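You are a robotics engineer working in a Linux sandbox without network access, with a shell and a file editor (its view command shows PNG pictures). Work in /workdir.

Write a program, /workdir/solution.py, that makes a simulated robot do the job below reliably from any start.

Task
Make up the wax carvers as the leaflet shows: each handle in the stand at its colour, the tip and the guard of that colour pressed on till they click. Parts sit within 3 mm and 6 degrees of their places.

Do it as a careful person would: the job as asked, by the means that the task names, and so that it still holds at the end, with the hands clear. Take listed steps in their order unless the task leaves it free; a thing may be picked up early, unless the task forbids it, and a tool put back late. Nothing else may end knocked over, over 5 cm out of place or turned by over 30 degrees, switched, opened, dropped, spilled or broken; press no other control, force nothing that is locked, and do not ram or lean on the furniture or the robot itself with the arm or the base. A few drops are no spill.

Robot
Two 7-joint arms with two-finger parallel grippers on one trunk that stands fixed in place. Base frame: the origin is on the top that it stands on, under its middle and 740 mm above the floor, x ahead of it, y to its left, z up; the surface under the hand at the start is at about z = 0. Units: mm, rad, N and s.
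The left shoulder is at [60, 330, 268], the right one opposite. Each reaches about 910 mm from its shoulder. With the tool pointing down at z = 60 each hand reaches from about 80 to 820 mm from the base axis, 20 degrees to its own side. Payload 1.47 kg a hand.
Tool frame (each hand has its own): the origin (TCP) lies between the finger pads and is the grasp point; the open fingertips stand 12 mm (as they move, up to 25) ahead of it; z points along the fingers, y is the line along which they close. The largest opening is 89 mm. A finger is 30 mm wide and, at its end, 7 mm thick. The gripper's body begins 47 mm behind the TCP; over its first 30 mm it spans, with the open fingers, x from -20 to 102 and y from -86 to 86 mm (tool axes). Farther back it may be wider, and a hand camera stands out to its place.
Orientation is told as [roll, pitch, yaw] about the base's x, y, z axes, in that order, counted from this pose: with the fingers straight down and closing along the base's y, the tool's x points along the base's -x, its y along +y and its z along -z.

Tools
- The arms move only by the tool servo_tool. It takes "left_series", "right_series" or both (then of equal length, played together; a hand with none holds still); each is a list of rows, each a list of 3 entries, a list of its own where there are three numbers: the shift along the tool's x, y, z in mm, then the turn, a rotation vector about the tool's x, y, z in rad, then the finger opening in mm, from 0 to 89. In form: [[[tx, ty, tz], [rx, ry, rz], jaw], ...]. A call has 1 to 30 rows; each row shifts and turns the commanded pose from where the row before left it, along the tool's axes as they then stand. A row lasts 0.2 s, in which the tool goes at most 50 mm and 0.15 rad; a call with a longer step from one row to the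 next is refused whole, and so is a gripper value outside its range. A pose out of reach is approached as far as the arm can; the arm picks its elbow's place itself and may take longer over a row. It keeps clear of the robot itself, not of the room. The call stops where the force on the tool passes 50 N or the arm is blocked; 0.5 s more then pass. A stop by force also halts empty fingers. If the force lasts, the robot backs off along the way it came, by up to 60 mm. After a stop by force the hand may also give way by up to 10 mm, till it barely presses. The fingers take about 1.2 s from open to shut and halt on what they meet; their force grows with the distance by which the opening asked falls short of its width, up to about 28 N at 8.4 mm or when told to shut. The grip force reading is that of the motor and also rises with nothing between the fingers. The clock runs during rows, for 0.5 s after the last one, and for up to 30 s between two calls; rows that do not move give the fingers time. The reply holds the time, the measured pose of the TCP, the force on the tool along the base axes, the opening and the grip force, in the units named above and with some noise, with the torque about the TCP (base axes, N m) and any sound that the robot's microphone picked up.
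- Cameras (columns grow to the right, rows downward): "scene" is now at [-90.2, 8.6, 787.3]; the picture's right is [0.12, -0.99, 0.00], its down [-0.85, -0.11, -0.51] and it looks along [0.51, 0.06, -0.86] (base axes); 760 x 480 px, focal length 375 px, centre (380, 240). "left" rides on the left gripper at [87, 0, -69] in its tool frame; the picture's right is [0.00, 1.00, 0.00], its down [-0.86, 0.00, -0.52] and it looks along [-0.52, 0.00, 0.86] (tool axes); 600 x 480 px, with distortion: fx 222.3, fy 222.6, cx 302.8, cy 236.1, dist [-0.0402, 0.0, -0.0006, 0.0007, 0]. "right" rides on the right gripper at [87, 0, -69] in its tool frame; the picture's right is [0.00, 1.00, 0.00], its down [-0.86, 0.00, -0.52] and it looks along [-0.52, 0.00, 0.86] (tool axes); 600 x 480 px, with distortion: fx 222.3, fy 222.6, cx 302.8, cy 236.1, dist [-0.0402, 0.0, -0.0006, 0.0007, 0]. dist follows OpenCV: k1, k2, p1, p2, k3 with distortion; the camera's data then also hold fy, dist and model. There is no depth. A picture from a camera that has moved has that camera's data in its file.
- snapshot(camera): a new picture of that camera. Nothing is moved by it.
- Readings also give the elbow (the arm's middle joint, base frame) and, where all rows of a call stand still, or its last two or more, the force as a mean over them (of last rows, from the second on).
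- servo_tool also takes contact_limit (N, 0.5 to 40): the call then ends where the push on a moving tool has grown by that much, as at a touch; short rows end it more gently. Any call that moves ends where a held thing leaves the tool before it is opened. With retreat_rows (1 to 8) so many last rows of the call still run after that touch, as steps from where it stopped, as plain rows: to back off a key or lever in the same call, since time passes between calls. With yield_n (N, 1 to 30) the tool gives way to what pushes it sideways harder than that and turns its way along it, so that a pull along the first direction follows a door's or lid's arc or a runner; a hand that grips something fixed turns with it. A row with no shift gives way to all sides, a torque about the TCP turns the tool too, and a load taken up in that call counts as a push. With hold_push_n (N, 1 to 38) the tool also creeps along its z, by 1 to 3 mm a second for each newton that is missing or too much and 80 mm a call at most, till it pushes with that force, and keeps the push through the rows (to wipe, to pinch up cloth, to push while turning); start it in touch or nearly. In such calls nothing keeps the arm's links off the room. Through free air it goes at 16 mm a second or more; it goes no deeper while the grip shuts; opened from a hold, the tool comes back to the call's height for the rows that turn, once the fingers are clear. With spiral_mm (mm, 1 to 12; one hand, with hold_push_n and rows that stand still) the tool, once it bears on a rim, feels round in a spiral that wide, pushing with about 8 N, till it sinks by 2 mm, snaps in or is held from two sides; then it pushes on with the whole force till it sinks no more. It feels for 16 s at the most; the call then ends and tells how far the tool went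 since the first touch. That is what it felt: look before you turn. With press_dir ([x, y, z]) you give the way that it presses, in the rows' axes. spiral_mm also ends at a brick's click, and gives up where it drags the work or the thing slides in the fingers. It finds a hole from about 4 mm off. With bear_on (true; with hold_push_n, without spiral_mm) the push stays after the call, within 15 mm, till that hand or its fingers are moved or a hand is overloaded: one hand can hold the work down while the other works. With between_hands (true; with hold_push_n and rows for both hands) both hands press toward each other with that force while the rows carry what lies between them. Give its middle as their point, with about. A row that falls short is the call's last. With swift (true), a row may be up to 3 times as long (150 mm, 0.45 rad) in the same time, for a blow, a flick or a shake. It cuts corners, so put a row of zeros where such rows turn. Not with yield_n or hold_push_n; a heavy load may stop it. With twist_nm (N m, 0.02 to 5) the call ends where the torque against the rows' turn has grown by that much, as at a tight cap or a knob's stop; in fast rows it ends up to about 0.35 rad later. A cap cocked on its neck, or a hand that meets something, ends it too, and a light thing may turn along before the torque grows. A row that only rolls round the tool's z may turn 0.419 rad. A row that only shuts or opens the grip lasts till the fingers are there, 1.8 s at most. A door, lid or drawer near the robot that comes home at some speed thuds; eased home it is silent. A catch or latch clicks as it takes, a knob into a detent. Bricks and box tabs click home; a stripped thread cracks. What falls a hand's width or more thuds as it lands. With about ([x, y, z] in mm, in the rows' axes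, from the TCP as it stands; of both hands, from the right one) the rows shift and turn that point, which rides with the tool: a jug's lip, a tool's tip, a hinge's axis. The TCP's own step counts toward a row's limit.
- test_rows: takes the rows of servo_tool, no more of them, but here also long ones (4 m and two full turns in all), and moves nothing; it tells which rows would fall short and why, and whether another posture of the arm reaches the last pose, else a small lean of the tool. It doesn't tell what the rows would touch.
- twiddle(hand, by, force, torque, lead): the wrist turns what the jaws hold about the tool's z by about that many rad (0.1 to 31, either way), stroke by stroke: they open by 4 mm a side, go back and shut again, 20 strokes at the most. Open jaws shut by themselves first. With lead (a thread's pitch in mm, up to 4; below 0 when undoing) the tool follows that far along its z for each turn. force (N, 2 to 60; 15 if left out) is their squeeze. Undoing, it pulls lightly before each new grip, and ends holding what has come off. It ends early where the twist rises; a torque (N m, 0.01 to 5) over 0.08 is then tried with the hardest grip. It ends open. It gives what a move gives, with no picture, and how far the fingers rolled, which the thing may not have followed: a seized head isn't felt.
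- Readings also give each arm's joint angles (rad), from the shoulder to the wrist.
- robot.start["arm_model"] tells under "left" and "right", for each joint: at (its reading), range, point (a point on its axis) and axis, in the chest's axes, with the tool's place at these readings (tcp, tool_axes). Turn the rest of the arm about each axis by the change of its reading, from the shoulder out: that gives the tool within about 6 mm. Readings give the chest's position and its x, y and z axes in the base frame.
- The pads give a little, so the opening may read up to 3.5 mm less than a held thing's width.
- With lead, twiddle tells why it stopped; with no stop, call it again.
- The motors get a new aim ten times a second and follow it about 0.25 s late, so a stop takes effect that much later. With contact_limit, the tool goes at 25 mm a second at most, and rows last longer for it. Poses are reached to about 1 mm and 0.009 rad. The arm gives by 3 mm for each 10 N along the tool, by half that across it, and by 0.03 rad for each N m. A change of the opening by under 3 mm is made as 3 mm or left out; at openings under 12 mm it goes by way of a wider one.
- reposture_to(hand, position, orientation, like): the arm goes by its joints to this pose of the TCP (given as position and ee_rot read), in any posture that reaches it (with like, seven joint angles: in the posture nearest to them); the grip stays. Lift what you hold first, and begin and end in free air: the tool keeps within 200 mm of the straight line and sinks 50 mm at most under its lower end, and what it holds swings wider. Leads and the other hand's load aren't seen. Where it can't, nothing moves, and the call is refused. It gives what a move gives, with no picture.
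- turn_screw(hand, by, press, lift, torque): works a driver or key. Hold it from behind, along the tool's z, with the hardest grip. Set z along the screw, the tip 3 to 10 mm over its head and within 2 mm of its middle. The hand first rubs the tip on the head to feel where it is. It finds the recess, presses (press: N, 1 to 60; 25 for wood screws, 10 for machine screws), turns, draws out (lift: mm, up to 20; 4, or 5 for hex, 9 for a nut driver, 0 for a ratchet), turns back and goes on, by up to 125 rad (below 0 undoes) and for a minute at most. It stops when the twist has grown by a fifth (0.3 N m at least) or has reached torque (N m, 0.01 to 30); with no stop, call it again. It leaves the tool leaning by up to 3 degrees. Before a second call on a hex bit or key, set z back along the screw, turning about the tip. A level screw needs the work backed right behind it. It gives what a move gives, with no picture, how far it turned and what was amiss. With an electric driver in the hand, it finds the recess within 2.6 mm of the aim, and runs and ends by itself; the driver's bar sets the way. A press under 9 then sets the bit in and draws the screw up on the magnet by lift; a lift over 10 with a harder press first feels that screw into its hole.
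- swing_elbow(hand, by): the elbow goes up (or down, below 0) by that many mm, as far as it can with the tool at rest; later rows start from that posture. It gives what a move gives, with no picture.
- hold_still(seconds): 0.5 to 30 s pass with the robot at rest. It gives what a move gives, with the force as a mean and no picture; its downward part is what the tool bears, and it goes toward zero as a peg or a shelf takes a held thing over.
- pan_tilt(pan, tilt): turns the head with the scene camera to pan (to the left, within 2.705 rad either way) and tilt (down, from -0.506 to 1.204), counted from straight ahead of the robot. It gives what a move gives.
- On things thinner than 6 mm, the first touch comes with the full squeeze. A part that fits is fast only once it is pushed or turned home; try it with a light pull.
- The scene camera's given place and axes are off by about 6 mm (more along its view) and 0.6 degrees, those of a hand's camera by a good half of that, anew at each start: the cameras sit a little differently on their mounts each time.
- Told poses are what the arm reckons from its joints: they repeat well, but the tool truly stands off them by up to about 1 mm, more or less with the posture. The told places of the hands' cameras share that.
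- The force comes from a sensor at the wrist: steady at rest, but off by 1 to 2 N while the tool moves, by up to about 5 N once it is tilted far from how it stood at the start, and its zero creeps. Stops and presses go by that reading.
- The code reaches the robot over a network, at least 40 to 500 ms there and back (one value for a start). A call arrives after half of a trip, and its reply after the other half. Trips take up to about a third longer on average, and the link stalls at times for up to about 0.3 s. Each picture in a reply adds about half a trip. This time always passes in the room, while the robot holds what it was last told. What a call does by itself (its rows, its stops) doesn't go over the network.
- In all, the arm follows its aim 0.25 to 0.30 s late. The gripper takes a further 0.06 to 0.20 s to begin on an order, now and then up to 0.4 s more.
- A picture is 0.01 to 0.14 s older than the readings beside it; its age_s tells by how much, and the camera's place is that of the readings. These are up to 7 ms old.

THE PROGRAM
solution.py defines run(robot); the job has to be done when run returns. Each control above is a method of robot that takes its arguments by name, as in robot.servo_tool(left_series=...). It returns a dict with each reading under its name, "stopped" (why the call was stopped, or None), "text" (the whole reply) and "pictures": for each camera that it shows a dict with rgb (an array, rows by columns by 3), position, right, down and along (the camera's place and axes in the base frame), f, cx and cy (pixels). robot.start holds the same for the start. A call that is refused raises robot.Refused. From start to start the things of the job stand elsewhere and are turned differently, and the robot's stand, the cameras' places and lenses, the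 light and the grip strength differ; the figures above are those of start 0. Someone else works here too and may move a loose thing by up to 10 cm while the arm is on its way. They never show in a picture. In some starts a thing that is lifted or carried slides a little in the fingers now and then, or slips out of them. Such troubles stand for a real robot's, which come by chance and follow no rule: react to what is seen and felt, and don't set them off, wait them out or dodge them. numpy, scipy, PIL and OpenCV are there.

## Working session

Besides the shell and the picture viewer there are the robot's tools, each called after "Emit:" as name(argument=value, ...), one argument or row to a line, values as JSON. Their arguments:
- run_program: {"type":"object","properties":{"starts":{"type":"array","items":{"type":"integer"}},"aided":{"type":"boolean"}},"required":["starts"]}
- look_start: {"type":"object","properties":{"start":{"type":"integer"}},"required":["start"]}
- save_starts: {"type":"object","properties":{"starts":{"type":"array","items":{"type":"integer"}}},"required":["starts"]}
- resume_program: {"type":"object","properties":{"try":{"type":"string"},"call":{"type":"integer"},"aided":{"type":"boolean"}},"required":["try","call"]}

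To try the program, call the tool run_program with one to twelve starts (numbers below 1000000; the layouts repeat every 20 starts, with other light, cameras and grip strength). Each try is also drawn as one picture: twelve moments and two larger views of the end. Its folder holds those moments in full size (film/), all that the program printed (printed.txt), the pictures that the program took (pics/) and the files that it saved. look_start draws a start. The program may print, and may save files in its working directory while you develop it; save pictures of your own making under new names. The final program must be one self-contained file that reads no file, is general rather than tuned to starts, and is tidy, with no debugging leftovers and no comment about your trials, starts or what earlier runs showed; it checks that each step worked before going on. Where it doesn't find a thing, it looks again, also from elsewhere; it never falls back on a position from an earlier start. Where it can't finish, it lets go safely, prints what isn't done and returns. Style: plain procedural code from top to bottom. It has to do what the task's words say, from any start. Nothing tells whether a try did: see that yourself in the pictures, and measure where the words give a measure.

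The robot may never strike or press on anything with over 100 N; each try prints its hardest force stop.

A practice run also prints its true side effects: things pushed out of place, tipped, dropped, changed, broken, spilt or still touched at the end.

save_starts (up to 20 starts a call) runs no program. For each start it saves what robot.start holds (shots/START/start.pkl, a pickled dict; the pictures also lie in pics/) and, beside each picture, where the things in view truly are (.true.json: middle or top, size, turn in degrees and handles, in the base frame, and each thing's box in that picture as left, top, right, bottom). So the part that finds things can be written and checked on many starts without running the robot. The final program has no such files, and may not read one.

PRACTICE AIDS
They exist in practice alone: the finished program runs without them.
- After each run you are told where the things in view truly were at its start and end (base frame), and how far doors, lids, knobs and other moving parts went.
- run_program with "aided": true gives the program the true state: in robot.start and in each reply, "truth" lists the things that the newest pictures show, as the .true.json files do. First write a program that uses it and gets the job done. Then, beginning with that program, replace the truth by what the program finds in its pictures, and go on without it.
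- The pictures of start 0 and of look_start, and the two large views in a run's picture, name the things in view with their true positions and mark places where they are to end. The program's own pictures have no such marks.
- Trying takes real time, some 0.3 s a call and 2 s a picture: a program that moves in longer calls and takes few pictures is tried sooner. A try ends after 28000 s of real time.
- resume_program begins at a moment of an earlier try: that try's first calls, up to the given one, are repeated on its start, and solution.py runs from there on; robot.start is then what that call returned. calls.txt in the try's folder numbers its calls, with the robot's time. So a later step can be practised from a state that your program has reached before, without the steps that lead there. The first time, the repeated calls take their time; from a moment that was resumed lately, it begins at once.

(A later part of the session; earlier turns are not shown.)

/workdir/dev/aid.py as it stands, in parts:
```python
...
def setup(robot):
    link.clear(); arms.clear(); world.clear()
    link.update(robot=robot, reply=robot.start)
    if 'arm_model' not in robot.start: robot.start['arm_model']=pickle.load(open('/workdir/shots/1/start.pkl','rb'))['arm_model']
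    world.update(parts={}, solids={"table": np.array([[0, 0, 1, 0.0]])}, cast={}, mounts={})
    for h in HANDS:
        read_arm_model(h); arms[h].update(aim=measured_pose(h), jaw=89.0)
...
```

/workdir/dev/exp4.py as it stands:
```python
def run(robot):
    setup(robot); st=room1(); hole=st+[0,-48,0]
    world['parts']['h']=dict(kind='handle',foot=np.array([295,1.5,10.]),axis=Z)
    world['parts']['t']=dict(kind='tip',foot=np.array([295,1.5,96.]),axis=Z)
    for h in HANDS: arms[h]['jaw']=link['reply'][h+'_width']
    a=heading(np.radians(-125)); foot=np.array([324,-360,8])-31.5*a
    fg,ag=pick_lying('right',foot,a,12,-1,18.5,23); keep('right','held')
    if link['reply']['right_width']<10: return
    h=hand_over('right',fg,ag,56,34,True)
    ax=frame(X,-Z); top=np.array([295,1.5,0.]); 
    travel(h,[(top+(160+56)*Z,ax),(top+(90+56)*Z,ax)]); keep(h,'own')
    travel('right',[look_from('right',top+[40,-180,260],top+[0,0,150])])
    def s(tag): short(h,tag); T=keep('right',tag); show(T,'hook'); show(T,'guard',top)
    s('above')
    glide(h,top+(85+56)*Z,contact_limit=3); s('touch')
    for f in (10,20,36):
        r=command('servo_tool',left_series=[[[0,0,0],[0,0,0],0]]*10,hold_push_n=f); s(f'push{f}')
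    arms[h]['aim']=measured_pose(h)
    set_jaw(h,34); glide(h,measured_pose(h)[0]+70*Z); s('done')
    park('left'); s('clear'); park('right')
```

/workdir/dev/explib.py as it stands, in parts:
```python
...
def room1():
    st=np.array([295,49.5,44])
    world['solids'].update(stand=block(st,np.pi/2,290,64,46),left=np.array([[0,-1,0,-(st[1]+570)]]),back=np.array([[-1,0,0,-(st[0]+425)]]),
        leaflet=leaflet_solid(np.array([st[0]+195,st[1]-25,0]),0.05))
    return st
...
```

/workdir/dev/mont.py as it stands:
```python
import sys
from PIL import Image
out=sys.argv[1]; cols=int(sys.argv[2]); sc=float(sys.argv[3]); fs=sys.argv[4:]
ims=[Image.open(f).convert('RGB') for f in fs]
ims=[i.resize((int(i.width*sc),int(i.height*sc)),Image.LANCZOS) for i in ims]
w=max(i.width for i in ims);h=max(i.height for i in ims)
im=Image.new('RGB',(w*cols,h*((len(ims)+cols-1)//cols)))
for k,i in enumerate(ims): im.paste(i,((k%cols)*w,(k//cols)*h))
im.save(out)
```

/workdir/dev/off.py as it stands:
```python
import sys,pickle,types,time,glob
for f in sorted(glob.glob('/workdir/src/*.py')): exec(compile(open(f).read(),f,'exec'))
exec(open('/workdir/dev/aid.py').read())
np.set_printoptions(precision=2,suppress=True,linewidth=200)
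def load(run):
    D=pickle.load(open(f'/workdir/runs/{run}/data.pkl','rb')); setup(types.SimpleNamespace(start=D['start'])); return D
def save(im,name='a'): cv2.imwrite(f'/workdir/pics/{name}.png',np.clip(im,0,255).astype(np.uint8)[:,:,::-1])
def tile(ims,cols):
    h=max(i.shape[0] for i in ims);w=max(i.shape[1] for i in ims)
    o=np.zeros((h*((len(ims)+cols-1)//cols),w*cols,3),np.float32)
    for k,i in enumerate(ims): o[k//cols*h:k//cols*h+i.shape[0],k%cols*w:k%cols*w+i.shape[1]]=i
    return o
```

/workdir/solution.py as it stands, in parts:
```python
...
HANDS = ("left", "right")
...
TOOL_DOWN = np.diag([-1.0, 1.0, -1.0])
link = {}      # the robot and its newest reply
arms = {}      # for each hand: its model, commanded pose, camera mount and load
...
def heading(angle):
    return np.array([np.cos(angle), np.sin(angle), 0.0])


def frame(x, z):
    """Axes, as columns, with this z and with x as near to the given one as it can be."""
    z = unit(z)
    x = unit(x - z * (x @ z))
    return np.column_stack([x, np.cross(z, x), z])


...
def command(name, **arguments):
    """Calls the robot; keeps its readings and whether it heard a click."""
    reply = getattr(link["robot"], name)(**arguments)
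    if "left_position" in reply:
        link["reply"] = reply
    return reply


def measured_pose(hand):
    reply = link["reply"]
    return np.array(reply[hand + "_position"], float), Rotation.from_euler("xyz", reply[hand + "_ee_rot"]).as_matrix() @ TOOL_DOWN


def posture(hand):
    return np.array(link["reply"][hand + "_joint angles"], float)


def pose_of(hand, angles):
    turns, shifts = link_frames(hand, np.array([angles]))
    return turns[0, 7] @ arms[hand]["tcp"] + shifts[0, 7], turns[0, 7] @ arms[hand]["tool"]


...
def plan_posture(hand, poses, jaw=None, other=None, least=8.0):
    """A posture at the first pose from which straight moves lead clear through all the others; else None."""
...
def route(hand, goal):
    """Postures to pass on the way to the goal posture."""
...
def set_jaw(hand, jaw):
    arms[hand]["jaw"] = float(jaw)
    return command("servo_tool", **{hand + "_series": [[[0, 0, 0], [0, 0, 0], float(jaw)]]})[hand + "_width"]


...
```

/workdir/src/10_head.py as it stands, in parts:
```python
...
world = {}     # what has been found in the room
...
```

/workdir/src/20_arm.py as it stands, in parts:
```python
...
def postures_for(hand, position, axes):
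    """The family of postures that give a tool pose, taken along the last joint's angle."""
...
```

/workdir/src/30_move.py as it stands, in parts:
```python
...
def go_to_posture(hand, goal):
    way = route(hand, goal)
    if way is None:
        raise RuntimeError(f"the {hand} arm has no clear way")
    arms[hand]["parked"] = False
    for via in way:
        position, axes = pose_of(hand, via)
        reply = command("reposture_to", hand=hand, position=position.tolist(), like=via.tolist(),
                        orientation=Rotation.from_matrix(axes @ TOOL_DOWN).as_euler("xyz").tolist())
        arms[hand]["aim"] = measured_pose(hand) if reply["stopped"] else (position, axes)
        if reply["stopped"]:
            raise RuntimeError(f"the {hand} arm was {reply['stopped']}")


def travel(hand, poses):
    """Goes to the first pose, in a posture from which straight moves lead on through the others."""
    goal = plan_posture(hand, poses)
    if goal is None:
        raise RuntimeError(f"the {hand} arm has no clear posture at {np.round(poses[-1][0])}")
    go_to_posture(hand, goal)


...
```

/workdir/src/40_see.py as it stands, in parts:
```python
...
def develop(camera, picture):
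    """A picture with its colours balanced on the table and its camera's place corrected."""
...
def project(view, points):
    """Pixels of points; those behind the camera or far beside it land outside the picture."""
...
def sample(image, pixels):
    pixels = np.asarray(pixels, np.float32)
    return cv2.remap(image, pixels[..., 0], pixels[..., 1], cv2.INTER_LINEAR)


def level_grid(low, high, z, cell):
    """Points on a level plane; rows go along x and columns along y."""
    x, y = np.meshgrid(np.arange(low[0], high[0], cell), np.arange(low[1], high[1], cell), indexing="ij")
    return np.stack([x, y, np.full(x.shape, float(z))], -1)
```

View /workdir/pics/a.png

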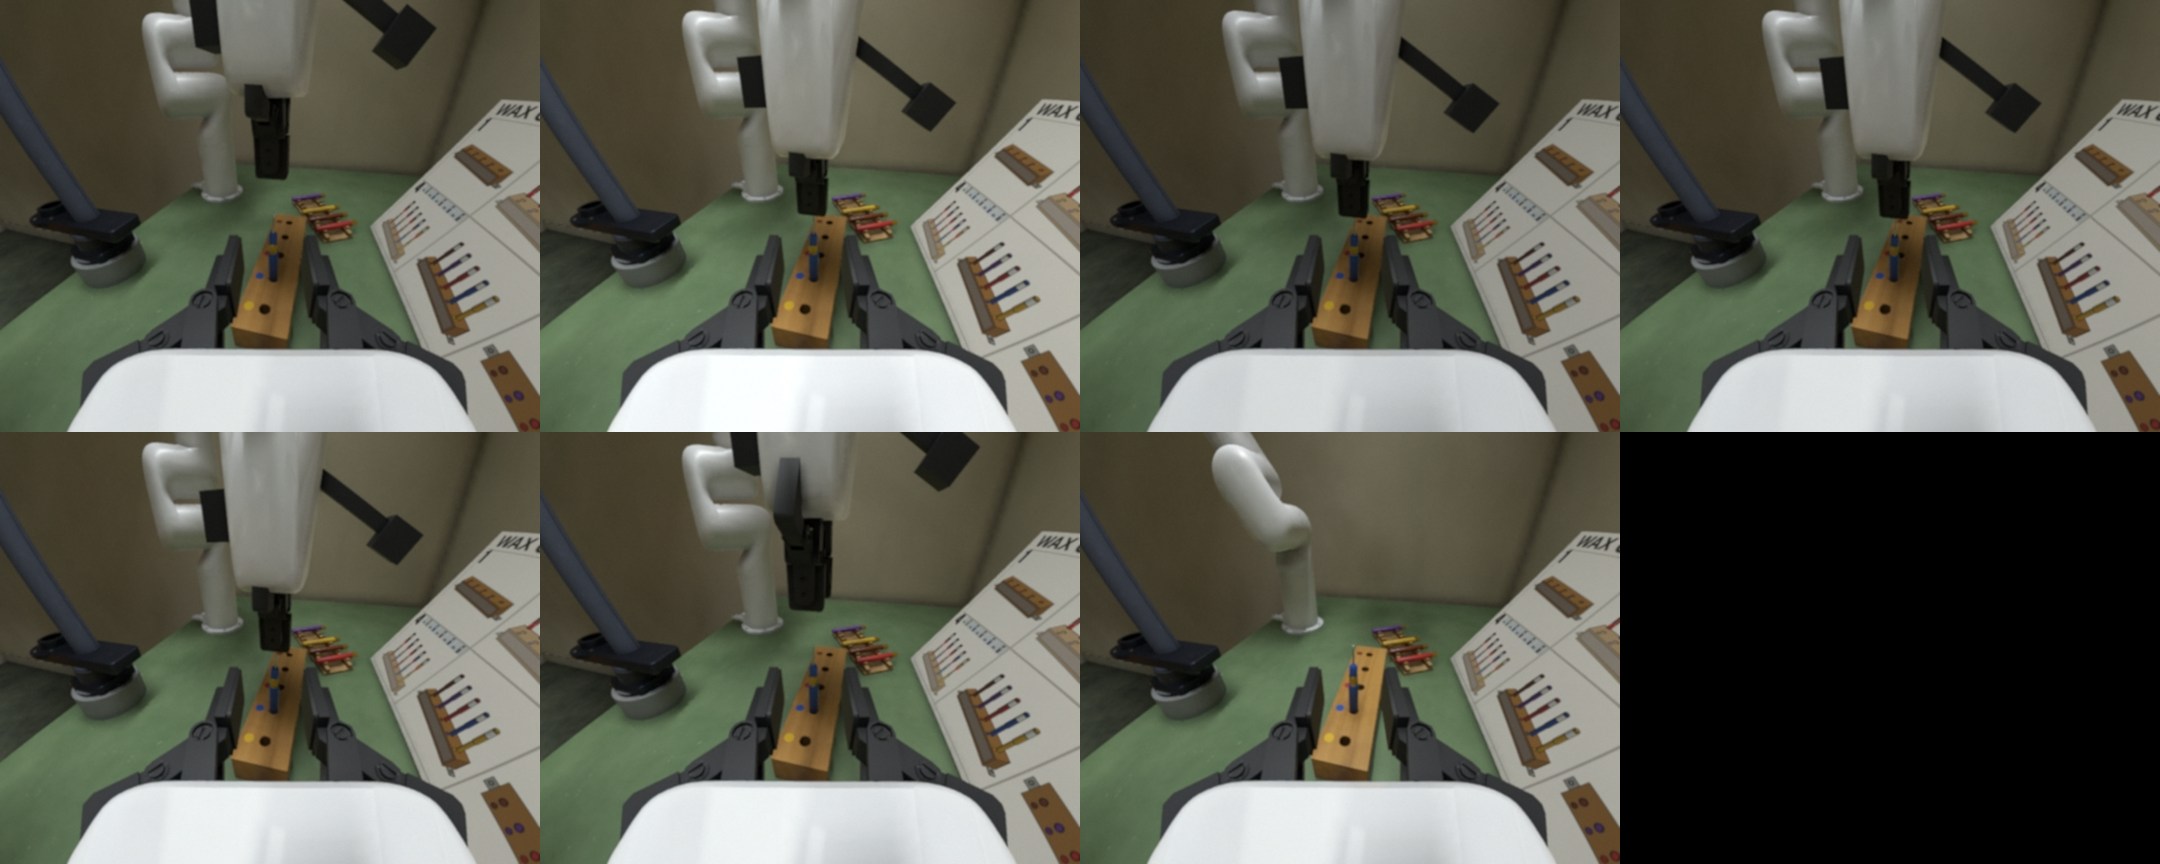

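```bash
cd /workdir && tail -4 runs/010_start1/calls.txt; sed -n '66,72p' runs/008_start1/calls.txt; cat > dev/exp6.py <<'E'
def run(robot):
    setup(robot); st=room1()
    for h in HANDS: arms[h]['jaw']=link['reply'][h+'_width']; print(h,posture(h),measured_pose(h)[0])
    a=heading(np.radians(-125)); foot=np.array([324,-360,8])-31.5*a
    axes=frame(-a,-Z); p=foot+12*a+18.5*Z; h='right'
    set_jaw(h,23)
    goal=plan_posture(h,[(p+70*Z,axes),(p,axes)]); print('goal',goal, route(h,goal), pose_of(h,goal)[0])
    def go(via,like=True):
        position, axes = pose_of(h, via)
        try:
            r=command("reposture_to", hand=h, position=position.tolist(), orientation=Rotation.from_matrix(axes @ TOOL_DOWN).as_euler("xyz").tolist(),**(dict(like=via.tolist()) if like else {}))
            print('ok',posture(h)-via,r['clock']); return True
        except robot.Refused as e: print('refused',e)
    q0=posture(h)
    for k in range(3):
        if go(goal): break
    else:
        go((q0+goal)/2); go(goal)
    for k in range(3):
        go(q0); go(goal)
    go(q0)
E
cat src/[1-4]*.py dev/aid.py dev/explib.py dev/exp6.py > solution.py
```

```text
64 72.6 s snapshot
65 73.4 s reposture_to
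66 75.7 s reposture_to
67 77.5 s servo_tool
66 75.7 s reposture_to
67 77.3 s servo_tool
68 79.5 s reposture_to
69 79.5 s snapshot
70 80.6 s servo_tool
71 82.1 s servo_tool
72 83.5 s servo_tool
```

Emit:
resume_program(
  try="007_start1",
  call=66,
  aided=true,
)

```text
start 1: the program ran to its end; ended at 95 s after 10 calls; force stops 0; side effects: none; picture: runs/011_start1/film.png
truly, at the start (base frame, mm): needle carver handle middle [376.0, 218.0, 23.0], turned -62.0 degrees; spoon carver handle middle [325.0, 313.0, 23.0], turned -62.0 degrees; ball carver handle middle [393.0, 186.0, 23.0], turned -62.0 degrees; hook carver handle middle [341.0, 282.0, 23.0], turned -62.0 degrees; loop carver handle middle [359.0, 249.0, 23.0], turned -62.0 degrees; needle tip middle [203.0, -198.0, 36.0], turned -86.0 degrees; tip guard middle [301.0, -238.0, 16.0], turned -156.0 degrees; spoon tip middle [209.0, -278.0, 36.0], turned -86.0 degrees; tip guard middle [241.0, -308.0, 8.0], turned 173.0 degrees; ball tip middle [198.0, -118.0, 34.0], turned -86.0 degrees; tip guard middle [263.0, -271.0, 8.0], turned -3.0 degrees; hook tip middle [206.0, -238.0, 36.0], turned -86.0 degrees; tip guard middle [324.0, -360.0, 8.0], turned -35.0 degrees; loop tip middle [201.0, -158.0, 36.0], turned -86.0 degrees; tip guard middle [480.0, -205.0, 8.0], turned -92.0 degrees; guard board middle [317.0, -276.0, 14.0], turned -117.0 degrees
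truly, at the end (base frame, mm): needle carver handle middle [375.0, 219.0, 23.0], turned -62.0 degrees; spoon carver handle middle [324.0, 314.0, 22.0], turned -62.0 degrees; ball carver handle middle [392.0, 187.0, 23.0], turned -62.0 degrees; hook carver handle middle [295.0, 2.0, 59.0], turned -102.0 degrees; loop carver handle middle [358.0, 251.0, 23.0], turned -62.0 degrees; needle tip middle [203.0, -198.0, 36.0], turned -86.0 degrees; tip guard middle [301.0, -238.0, 16.0], turned -156.0 degrees; spoon tip middle [209.0, -278.0, 36.0], turned -86.0 degrees; tip guard middle [241.0, -308.0, 8.0], turned 173.0 degrees; ball tip middle [198.0, -118.0, 34.0], turned -86.0 degrees; tip guard middle [263.0, -271.0, 8.0], turned -3.0 degrees; hook tip middle [295.0, 3.0, 123.0], turned -80.0 degrees; tip guard middle [324.0, -360.0, 8.0], turned -35.0 degrees; loop tip middle [201.0, -158.0, 36.0], turned -86.0 degrees; tip guard middle [480.0, -205.0, 8.0], turned -92.0 degrees
left [-0.093 -0.552 -0.003  1.751 -0.003  1.899  0.   ] [327.1 356.8 498.3]
right [-0.091 -0.55  -0.005  1.749 -0.003  1.902  0.003] [ 327.3 -357.2  498.5]
goal [ 7.44184604e-04 -4.53945476e-01 -5.83810112e-02  2.89140286e+00
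 -3.95359225e-02  7.03847636e-01 -9.81522074e-01] [array([ 7.44184604e-04, -4.53945476e-01, -5.83810112e-02,  2.89140286e+00,
       -3.95359225e-02,  7.03847636e-01, -9.81522074e-01])] [ 335.14001312 -344.02301109   96.5211205 ]
refused it found no way there; nothing moved
ok [ 1.82558154e-02 -5.45239730e-05 -2.06189888e-02  5.97135647e-04
 -1.64640775e-02 -8.47636086e-04  9.52207363e-03] 79.7
ok [-0.003  0.     0.002 -0.002  0.     0.002  0.   ] 81.8
ok [ 9.25581540e-03 -5.45239730e-05 -1.46189888e-02  5.97135647e-04
 -4.46407747e-03 -8.47636086e-04  2.52207363e-03] 84.0
ok [-0.005  0.002  0.003 -0.004  0.001  0.002  0.   ] 86.1
ok [ 0.00625582 -0.00205452 -0.00961899  0.00059714 -0.00246408  0.00115236
  0.00052207] 88.2
ok [ 0.004 -0.003  0.     0.002 -0.004 -0.001  0.002] 90.3
ok [ 1.62558154e-02 -5.45239730e-05 -2.06189888e-02 -1.40286435e-03
 -1.44640775e-02  1.15236391e-03  7.52207363e-03] 92.5
ok [-0.005 -0.003  0.005  0.003  0.    -0.005 -0.003] 94.6
```

```bash
cd /workdir && python3 - <<'E'
s=open('src/30_move.py').read()
old=s[s.index("    for via in way:\n        position, axes = pose_of(hand, via)"):s.index("def travel(")]
new='''    refusals = 0
    while way:
        position, axes = pose_of(hand, way[0])
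        try:
            reply = command("reposture_to", hand=hand, position=position.tolist(), like=way[0].tolist(),
                            orientation=Rotation.from_matrix(axes @ TOOL_DOWN).as_euler("xyz").tolist())
        except link["robot"].Refused as refusal:
            refusals += 1
            if refusals > 8:
                raise RuntimeError(f"the {hand} arm can't go there: {refusal}")
            if refusals % 3 == 0:
                way.insert(0, (posture(hand) + way[0]) / 2)
            continue
        way.pop(0)
        arms[hand]["aim"] = measured_pose(hand) if reply["stopped"] else (position, axes)
        if reply["stopped"]:
            raise RuntimeError(f"the {hand} arm was {reply['stopped']}")


'''
s=s.replace(old,new)
open('src/30_move.py','w').write(s)
E
cat src/[1-4]*.py dev/aid.py dev/explib.py dev/exp4.py > solution.py
```

```text
(no output)
```

Emit:
resume_program(
  try="007_start1",
  call=66,
  aided=true,
)

```text
start 1: the program ran to its end; ended at 128 s after 45 calls; force stops 0; side effects: none; picture: runs/012_start1/film.png
truly, at the start (base frame, mm): needle carver handle middle [376.0, 218.0, 23.0], turned -62.0 degrees; spoon carver handle middle [325.0, 313.0, 23.0], turned -62.0 degrees; ball carver handle middle [393.0, 186.0, 23.0], turned -62.0 degrees; hook carver handle middle [341.0, 282.0, 23.0], turned -62.0 degrees; loop carver handle middle [359.0, 249.0, 23.0], turned -62.0 degrees; needle tip middle [203.0, -198.0, 36.0], turned -86.0 degrees; tip guard middle [301.0, -238.0, 16.0], turned -156.0 degrees; spoon tip middle [209.0, -278.0, 36.0], turned -86.0 degrees; tip guard middle [241.0, -308.0, 8.0], turned 173.0 degrees; ball tip middle [198.0, -118.0, 34.0], turned -86.0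 degrees; tip guard middle [263.0, -271.0, 8.0], turned -3.0 degrees; hook tip middle [206.0, -238.0, 36.0], turned -86.0 degrees; tip guard middle [324.0, -360.0, 8.0], turned -35.0 degrees; loop tip middle [201.0, -158.0, 36.0], turned -86.0 degrees; tip guard middle [480.0, -205.0, 8.0], turned -92.0 degrees; guard board middle [317.0, -276.0, 14.0], turned -117.0 degrees
truly, at the end (base frame, mm): needle carver handle middle [375.0, 219.0, 23.0], turned -62.0 degrees; spoon carver handle middle [324.0, 314.0, 22.0], turned -62.0 degrees; ball carver handle middle [392.0, 187.0, 23.0], turned -62.0 degrees; hook carver handle middle [295.0, 2.0, 59.0], turned -102.0 degrees; loop carver handle middle [358.0, 251.0, 23.0], turned -62.0 degrees; needle tip middle [203.0, -198.0, 36.0], turned -86.0 degrees; tip guard middle [301.0, -238.0, 16.0], turned -156.0 degrees; spoon tip middle [209.0, -278.0, 36.0], turned -86.0 degrees; tip guard middle [241.0, -308.0, 8.0], turned 173.0 degrees; ball tip middle [198.0, -118.0, 34.0], turned -86.0 degrees; tip guard middle [263.0, -271.0, 8.0], turned -3.0 degrees; hook tip middle [295.0, 2.0, 123.0], turned -80.0 degrees; tip guard middle [295.0, 2.0, 125.0], turned 158.0 degrees; loop tip middle [201.0, -158.0, 36.0], turned -86.0 degrees; tip guard middle [480.0, -205.0, 8.0], turned -92.0 degrees
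3.0] -80.0 1 [96.0, 150.0]
   T tip guard [295.0, 2.0, 191.0] 158.0 0 [160.0, 223.0]
touch left p [295.4, 1.7, 150.2] rot [0.002, -0.004, -3.14] F [-0.2, 0.1, 0.0] T [0.04, -0.04, 0.0] w 15.2 t 111.2 stop stopped in row 3 (left hand): the force on the tool changed by as much as was asked; the commanded pose now lies on the row's line, as far along as the tool got
      heard: snap | stopped in row 3 (left hand): the force on the tool changed by as much as was asked; the commanded pose now lies on the row's line, as far along as the tool got
   T hook carver handle [295.0, 2.0, 59.0] -102.0 0 [10.0, 108.0]
   T hook tip [296.0, 2.0, 124.0] -80.0 2 [97.0, 151.0]
   T tip guard [296.0, 2.0, 125.0] 158.0 0 [94.0, 157.0]
push10 left p [295.5, 1.2, 149.9] rot [0.0, -0.004, -3.139] F [-1.4, 1.9, 8.7] T [0.23, 0.12, 0.0] w 15.2 t 113.8 stop None
      left_mean force: [-2.26, 2.83, 9.6] | right_mean force: [0.43, -0.75, 0.74]
   T hook carver handle [295.0, 2.0, 59.0] -102.0 1 [10.0, 107.0]
   T hook tip [296.0, 1.0, 123.0] -80.0 1 [96.0, 150.0]
   T tip guard [296.0, 1.0, 125.0] 158.0 0 [93.0, 156.0]
push20 left p [296.3, -0.0, 150.0] rot [-0.003, -0.005, -3.14] F [-3.8, 4.9, 19.2] T [0.51, 0.29, 0.02] w 15.2 t 116.5 stop None
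      left_mean force: [-4.13, 5.39, 19.26] | right_mean force: [0.39, -0.73, 0.73]
   T hook carver handle [296.0, 1.0, 59.0] -102.0 2 [10.0, 107.0]
   T hook tip [297.0, 0.0, 123.0] -80.0 2 [96.0, 150.0]
   T tip guard [297.0, 0.0, 125.0] 158.0 1 [93.0, 156.0]
push36 left p [298.5, 0.2, 118.1] rot [-0.003, 0.005, -3.136] F [-0.8, 6.3, 21.2] T [0.5, 0.0, 0.0] w 14.8 t 119.2 stop None
      left_mean force: [-1.61, 6.41, 22.7] | right_mean force: [0.42, -0.71, 0.74]
   T hook carver handle [296.0, 1.0, 59.0] -102.0 2 [10.0, 107.0]
   T hook tip [297.0, 0.0, 123.0] -80.0 2 [96.0, 150.0]
   T tip guard [297.0, 0.0, 125.0] 158.0 1 [93.0, 156.0]
done left p [295.7, 2.5, 176.9] rot [0.003, 0.004, 3.138] F [-0.3, 0.1, -0.1] T [-0.03, -0.04, 0.0] w 34.0 t 122.2 stop None
   T hook carver handle [295.0, 2.0, 59.0] -102.0 0 [10.0, 107.0]
   T hook tip [295.0, 2.0, 123.0] -80.0 1 [96.0, 150.0]
   T tip guard [295.0, 2.0, 125.0] 158.0 0 [93.0, 156.0]
clear left p [327.3, 357.5, 498.5] rot [0.002, 0.043, -3.04] F [-0.3, 0.1, 0.0] T [-0.01, -0.04, 0.0] w 34.0 t 124.3 stop None
   T hook carver handle [295.0, 2.0, 59.0] -102.0 0 [10.0, 107.0]
   T hook tip [295.0, 2.0, 123.0] -80.0 1 [96.0, 150.0]
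   T tip guard [295.0, 2.0, 125.0] 158.0 0 [93.0, 156.0]
```

```bash
cd /workdir && cut -c1-200 runs/012_start1/printed.txt | grep -v "^      stopped" | sed 's/left_mean force.*right_mean force: [^|]*//' | head -22; python3 dev/mont.py pics/a.png 4 0.9 $(ls runs/012_start1/pics/*.png | grep -v 000_ | tail -8)
```

```text
down right p [334.7, -344.1, 26.0] rot [-0.002, -0.002, -2.181] F [0.3, 0.1, 0.1] T [-0.01, 0.04, 0.0] w 22.8 t 82.0 stop None
shut right p [334.8, -344.1, 26.1] rot [-0.002, -0.002, -2.181] F [0.3, 0.1, 0.3] T [-0.02, 0.06, -0.01] w 14.8 t 83.2 stop None
      
up right p [334.8, -343.7, 106.2] rot [-0.002, -0.002, -2.181] F [0.4, 0.0, -0.3] T [0.01, 0.04, 0.01] w 14.8 t 84.4 stop None
gap 4.99843404648
present right p [309.9, -44.7, 261.4] rot [0.0, -0.784, 1.571] F [0.2, -0.7, 0.4] T [0.02, 0.03, 0.02] w 14.8 t 88.5 stop None
every row is in reach
at left p [309.6, 0.1, 279.5] rot [0.785, 0.003, 3.142] F [-2.0, 0.0, 0.9] T [0.05, -0.21, 0.2] w 33.5 t 95.0 stop None
shut left p [309.8, 0.1, 279.7] rot [0.785, 0.003, 3.142] F [-2.1, -0.1, 1.0] T [0.1, -0.22, 0.19] w 15.2 t 96.6 stop None
      
giver right p [310.4, -44.8, 261.3] rot [0.0, -0.782, 1.572] F [0.3, -0.5, 0.3] T [-0.03, 0.03, 0.04] w 14.8 t 96.6 stop None
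      
released left p [309.7, 0.1, 279.7] rot [0.785, 0.003, -3.142] F [-2.1, 0.1, 0.9] T [0.06, -0.23, 0.21] w 15.2 t 97.8 stop None
      
above left p [294.9, 2.0, 216.5] rot [0.004, -0.004, -3.14] F [-0.3, -0.2, -0.1] T [0.01, -0.04, 0.0] w 15.2 t 107.5 stop None
   T hook carver handle [295.0, 2.0, 59.0] -102.0 0 [10.0, 107.0]
   T hook tip [295.0, 3.0, 123.0] -80.0 1 [96.0, 150.0]
   T tip guard [295.0, 2.0, 191.0] 158.0 0 [160.0, 223.0]
touch left p [295.4, 1.7, 150.2] rot [0.002, -0.004, -3.14] F [-0.2, 0.1, 0.0] T [0.04, -0.04, 0.0] w 15.2 t 111.2 stop stopped in row 3 (left hand): the force on the tool changed by as much as was as
      heard: snap | stopped in row 3 (left hand): the force on the tool changed by as much as was asked; the commanded pose now lies on the row's line, as far along as the tool got
   T hook carver handle [295.0, 2.0, 59.0] -102.0 0 [10.0, 108.0]
   T hook tip [296.0, 2.0, 124.0] -80.0 2 [97.0, 151.0]
```

View /workdir/pics/a.png

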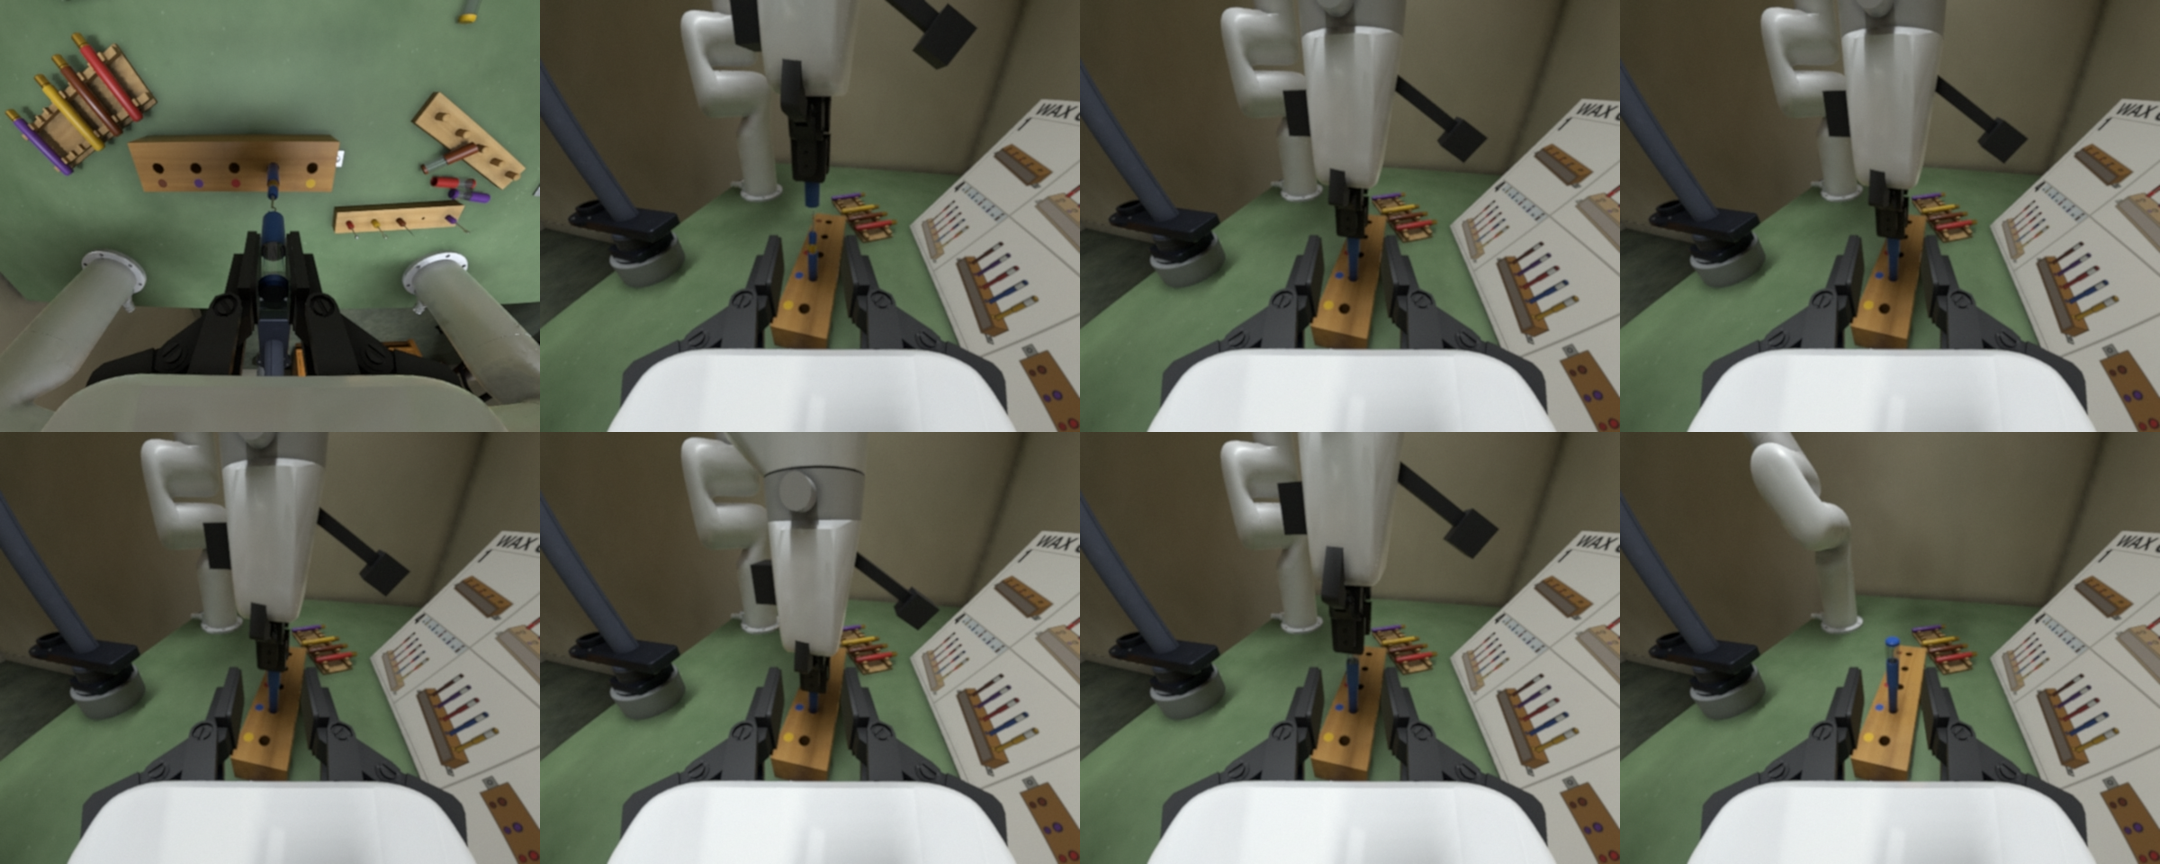

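```bash
cd /workdir; for r in 006 007 008 009 012; do d=runs/${r}_start1; echo $r $(stat -c %y $d | cut -c12-19) $(ls -lt --time-style=+%T $d/pics | awk 'NR==2{print $6}') $(ls -lt --time-style=+%T $d/pics | tail -1 | awk '{print $6}') $(stat -c %y $d/film.png | cut -c12-19); done; python3 - <<'E'
exec(open('/workdir/dev/off.py').read())
D=load('005_start1')
import time
for h in HANDS: link['reply'][h+'_joint angles']=[-0.1,-0.55,0,1.75,0,1.9,0]
ax=frame(X,-Z); p=np.array([300,0,100.])
t=time.time()
for i in range(10): q=postures_for('left',p,ax)
print(len(q),(time.time()-t)/10)
t=time.time()
for i in range(10): q=plan_posture('left',[(p+70*Z,ax),(p,ax)])
print((time.time()-t)/10)
t=time.time()
for i in range(10): route('left',q)
print((time.time()-t)/10)
E
```

```text
006 20:45:15 00:00:00 00:00:00 00:00:00
007 20:47:15 00:00:00 00:00:00 00:00:00
008 20:49:57 00:00:00 00:00:00 00:00:00
009 20:53:22 00:00:00 00:00:00 00:00:00
012 20:56:27 00:00:00 00:00:00 00:00:00
50 0.00047326087951660156
0.010388374328613281
0.007505106925964356
```

Emit:
save_starts(
  starts=[20,21,22,23,24,25,26,27,28,29,30,31,32,33,34,35,36,37,38,39],
)

```text
shots/20: start.pkl, pics/000_scene.true.json, pics/000_right.true.json, pics/000_left.true.json
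shots/21: start.pkl, pics/000_scene.true.json, pics/000_right.true.json, pics/000_left.true.json
shots/22: start.pkl, pics/000_scene.true.json, pics/000_right.true.json, pics/000_left.true.json
shots/23: start.pkl, pics/000_scene.true.json, pics/000_right.true.json, pics/000_left.true.json
shots/24: start.pkl, pics/000_scene.true.json, pics/000_right.true.json, pics/000_left.true.json
shots/25: start.pkl, pics/000_scene.true.json, pics/000_right.true.json, pics/000_left.true.json
shots/26: start.pkl, pics/000_scene.true.json, pics/000_right.true.json, pics/000_left.true.json
shots/27: start.pkl, pics/000_scene.true.json, pics/000_right.true.json, pics/000_left.true.json
shots/28: start.pkl, pics/000_scene.true.json, pics/000_right.true.json, pics/000_left.true.json
shots/29: start.pkl, pics/000_scene.true.json, pics/000_right.true.json, pics/000_left.true.json
shots/30: start.pkl, pics/000_scene.true.json, pics/000_right.true.json, pics/000_left.true.json
shots/31: start.pkl, pics/000_scene.true.json, pics/000_right.true.json, pics/000_left.true.json
shots/32: start.pkl, pics/000_scene.true.json, pics/000_right.true.json, pics/000_left.true.json
shots/33: start.pkl, pics/000_scene.true.json, pics/000_right.true.json, pics/000_left.true.json
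shots/34: start.pkl, pics/000_scene.true.json, pics/000_right.true.json, pics/000_left.true.json
shots/35: start.pkl, pics/000_scene.true.json, pics/000_right.true.json, pics/000_left.true.json
shots/36: start.pkl, pics/000_scene.true.json, pics/000_right.true.json, pics/000_left.true.json
shots/37: start.pkl, pics/000_scene.true.json, pics/000_right.true.json, pics/000_left.true.json
shots/38: start.pkl, pics/000_scene.true.json, pics/000_right.true.json, pics/000_left.true.json
shots/39: start.pkl, pics/000_scene.true.json, pics/000_right.true.json, pics/000_left.true.json
```

```bash
cd /workdir && cat >> dev/off.py <<'E'
def shot(s):
    S=pickle.load(open(f'/workdir/shots/{s}/start.pkl','rb')); setup(types.SimpleNamespace(start=S)); return S
E
python3 - <<'E'
exec(open('/workdir/dev/off.py').read())
ims=[]
for s in range(20,40):
    S=shot(s); v=develop('scene',S['pictures']['scene'])
    G=level_grid((-150,-950),(850,850),0,4); im=sample(v['rgb'],project(v,G))
    ims.append(im[::-1,::-1])
save(tile(ims,4))
E
```

```text
(no output)
```

View /workdir/pics/a.png

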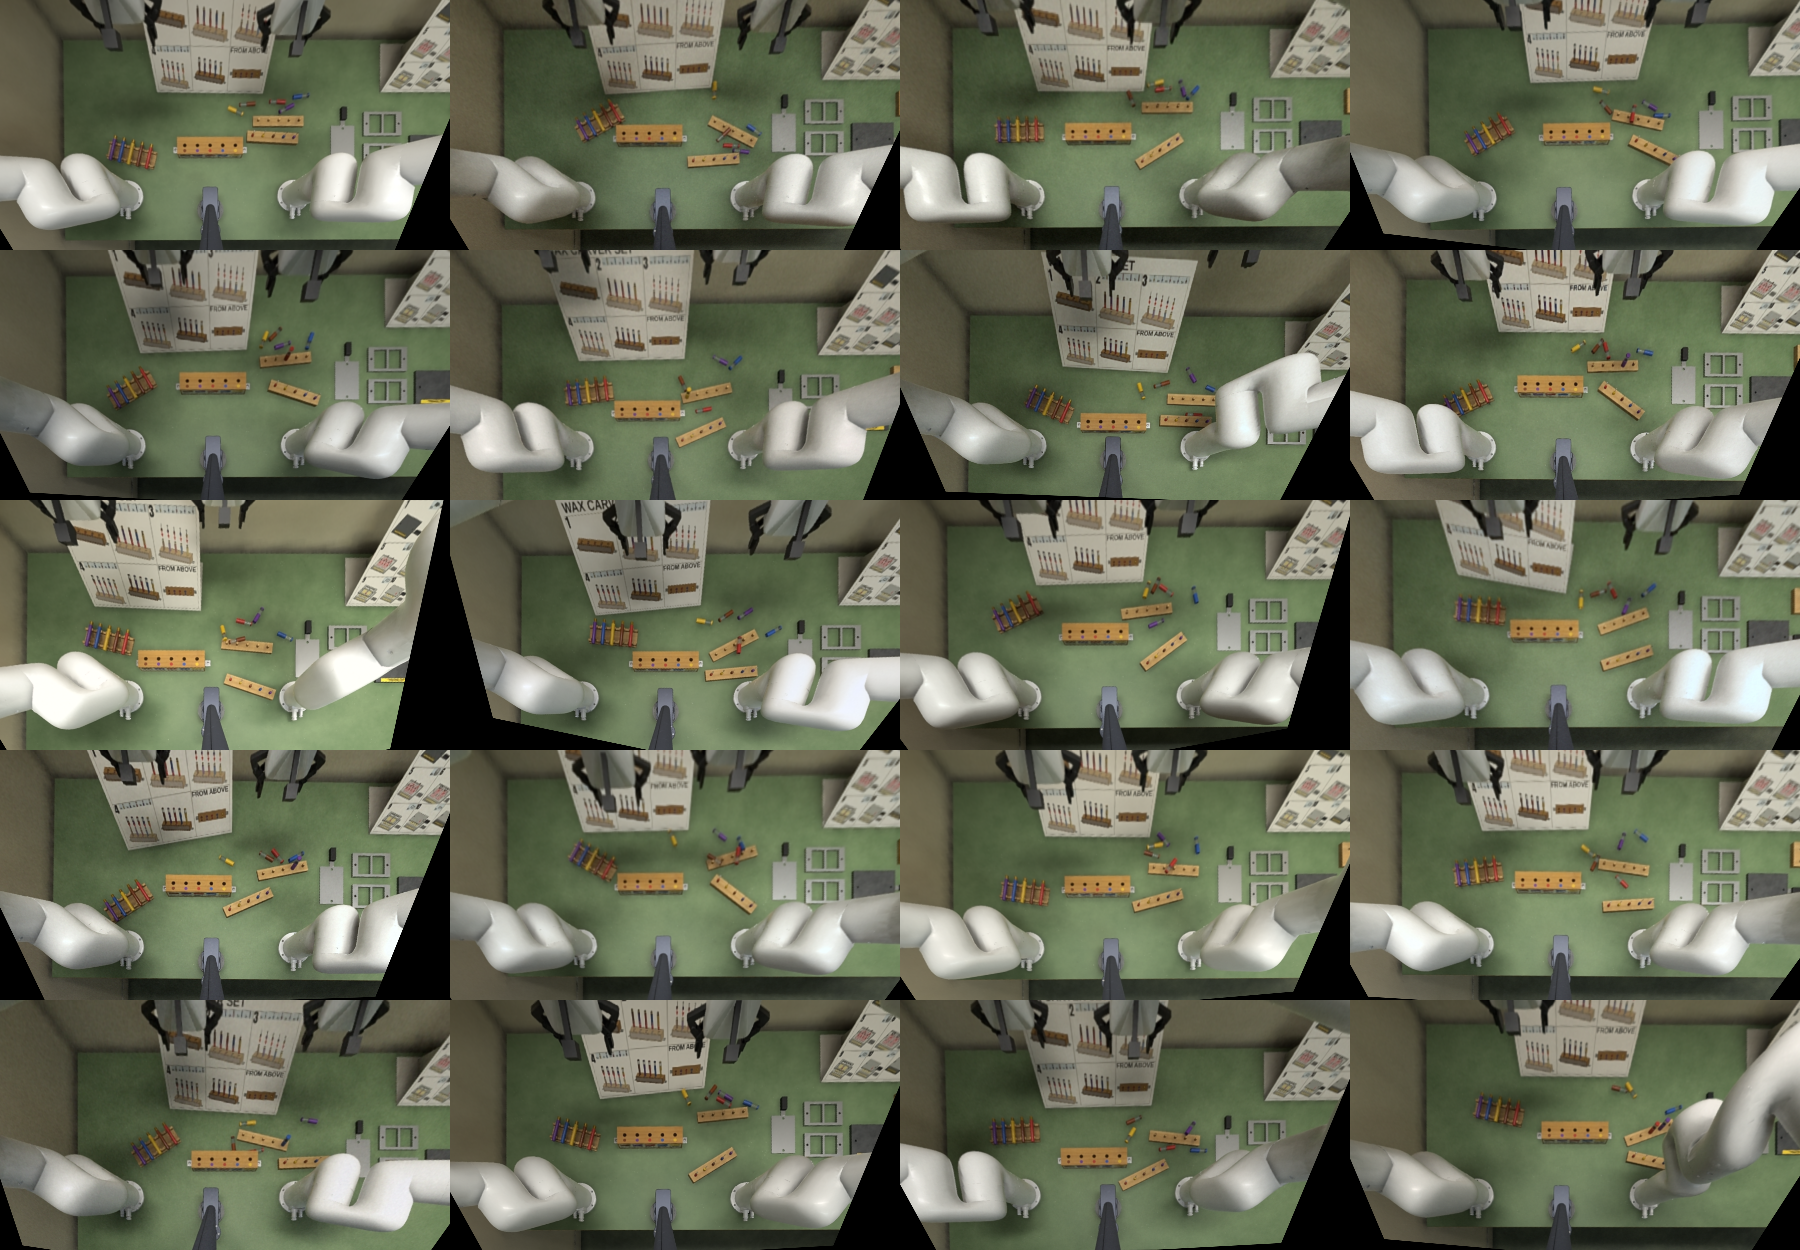

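```bash
cd /workdir && python3 - <<'E'
exec(open('/workdir/dev/off.py').read())
ims=[]
def plot(px):
    c=np.log(px/px[:,1:2]); u=((c[:,0]+1.5)*90).astype(int); w=((2.0-c[:,2])*90).astype(int)
    ok=(u>=0)&(u<400)&(w>=0)&(w<480)&(px.max(1)>30)
    n=np.zeros((480,400)); s=np.zeros((480,400,3)); np.add.at(n,(w[ok],u[ok]),1); np.add.at(s,(w[ok],u[ok]),px[ok]/px[ok].max(1,keepdims=True))
    im=s/np.maximum(n,1)[...,None]*np.clip(np.log1p(n)/4,0,1)[...,None]*255
    im=np.ascontiguousarray(im.astype(np.float32))
    for k in np.arange(-1.5,3,0.5): cv2.line(im,(int((k+1.5)*90),0),(int((k+1.5)*90),479),(60,60,60) if k else (140,140,140))
    for k in np.arange(-3,2.1,0.5): cv2.line(im,(0,int((2-k)*90)),(399,int((2-k)*90)),(60,60,60) if k else (140,140,140))
    return im
for run in ('005_start0','005_start1','005_start6','005_start16'):
    D=load(run)
    for h in HANDS:
        px=[]
        for d in D['data']:
            if d['cam']==h:
                v=develop(h,d['pic']); rgb=v['rgb'][:330]
                g=np.log(rgb); e=np.abs(cv2.Sobel(g,-1,1,0)).sum(-1)+np.abs(cv2.Sobel(g,-1,0,1)).sum(-1)
                px.append(rgb[e<2.5])
        print(run,h,world['cast'][h])
        ims.append(plot(np.vstack(px)))
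save(tile(ims,4))
E
```

```text
005_start0 left [1. 1. 1.]
005_start0 right [0.96 1.   1.03]
005_start1 left [1.05 1.   0.94]
005_start1 right [1.04 1.   0.97]
005_start6 left [1.02 1.   0.94]
005_start6 right [1.04 1.   0.95]
005_start16 left [0.95 1.   1.07]
005_start16 right [1.06 1.   0.98]
```

View /workdir/pics/a.png

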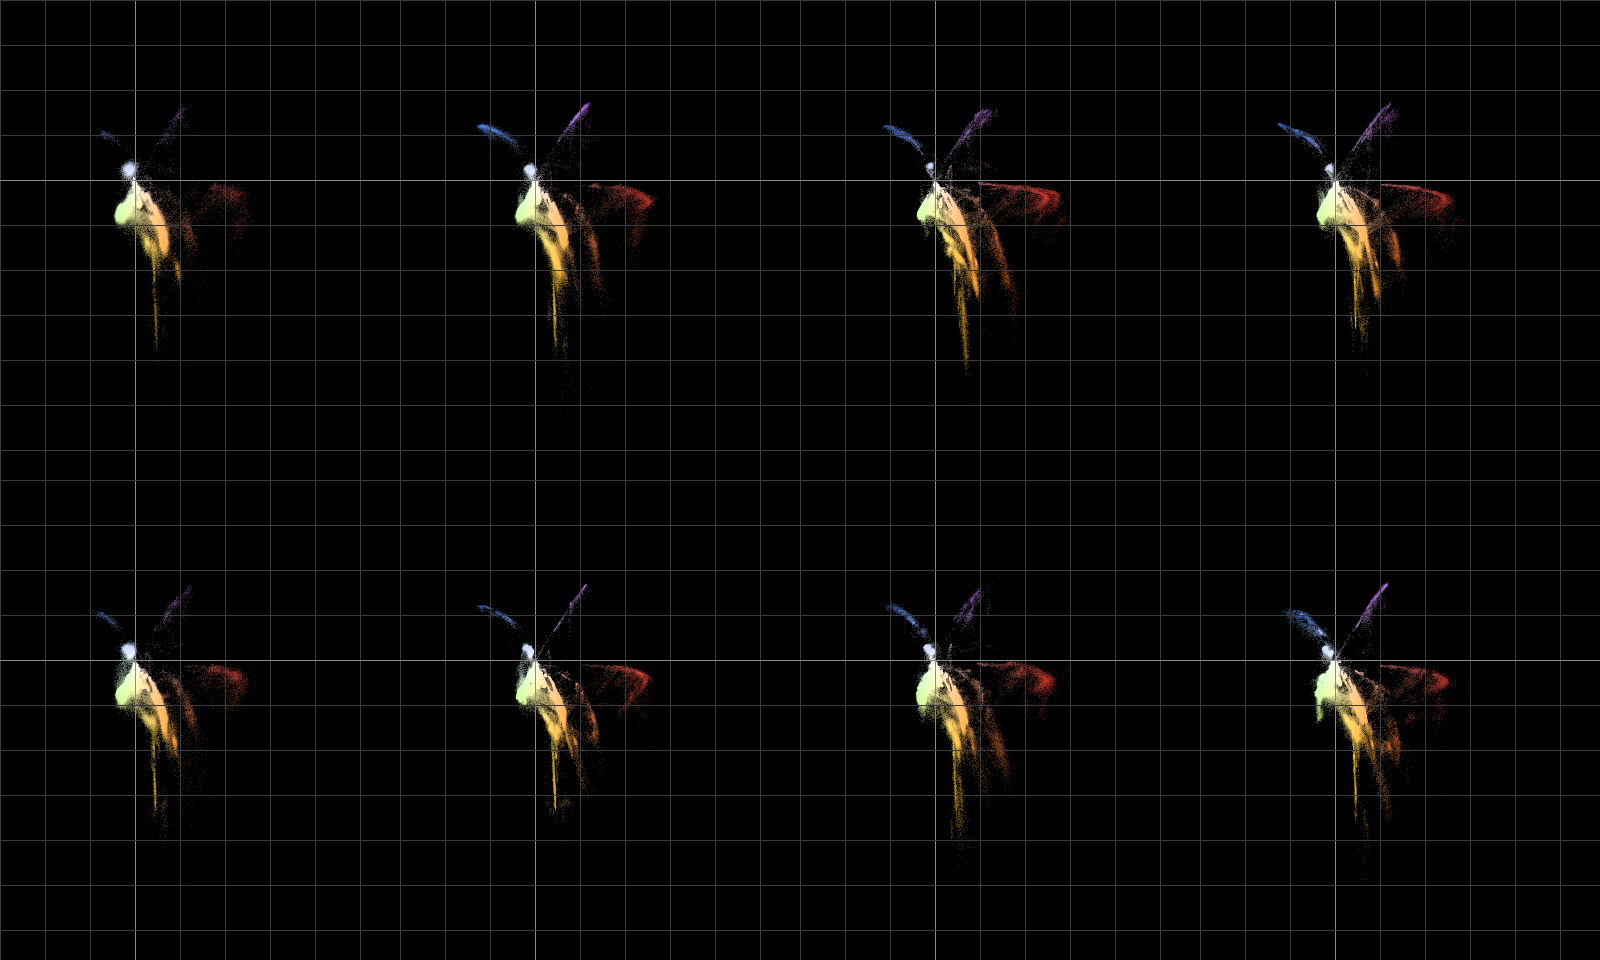

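```bash
cd /workdir && python3 - <<'E'
exec(open('/workdir/dev/off.py').read())
ims=[]
def plot(px):
    hsv=cv2.cvtColor(((px/255)**2.2).astype(np.float32)[None],cv2.COLOR_RGB2HSV)[0]
    hue=(hsv[:,0]+20)%360-20; sat=1-px.min(1)/px.max(1)
    u=((hue+20)*5).astype(int); w=((1-sat)*450).astype(int)
    ok=(u>=0)&(u<450)&(w>=0)&(w<450)&(px.max(1)>30)
    n=np.zeros((450,450)); s=np.zeros((450,450,3)); np.add.at(n,(w[ok],u[ok]),1); np.add.at(s,(w[ok],u[ok]),px[ok]/px[ok].max(1,keepdims=True))
    im=s/np.maximum(n,1)[...,None]*np.clip(np.log1p(n)/3.5,0,1)[...,None]*255
    im=np.ascontiguousarray(im.astype(np.float32))
    for k in np.arange(-20,70,10): cv2.line(im,(int((k+20)*5),0),(int((k+20)*5),479),(60,60,60) if k else (140,140,140))
    for k in np.arange(0,1,0.1): cv2.line(im,(0,int(k*450)),(449,int(k*450)),(60,60,60))
    return im
for run in ('005_start0','005_start1','005_start6','005_start16'):
    D=load(run)
    for h in HANDS:
        px=[]
        for d in D['data']:
            if d['cam']==h:
                v=develop(h,d['pic']); rgb=v['rgb'][:330]
                g=np.log(rgb); e=np.abs(cv2.Sobel(g,-1,1,0)).sum(-1)+np.abs(cv2.Sobel(g,-1,0,1)).sum(-1)
                px.append(rgb[e<2.5])
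        ims.append(plot(np.vstack(px)))
save(tile(ims,4))
E
```

```text
(no output)
```

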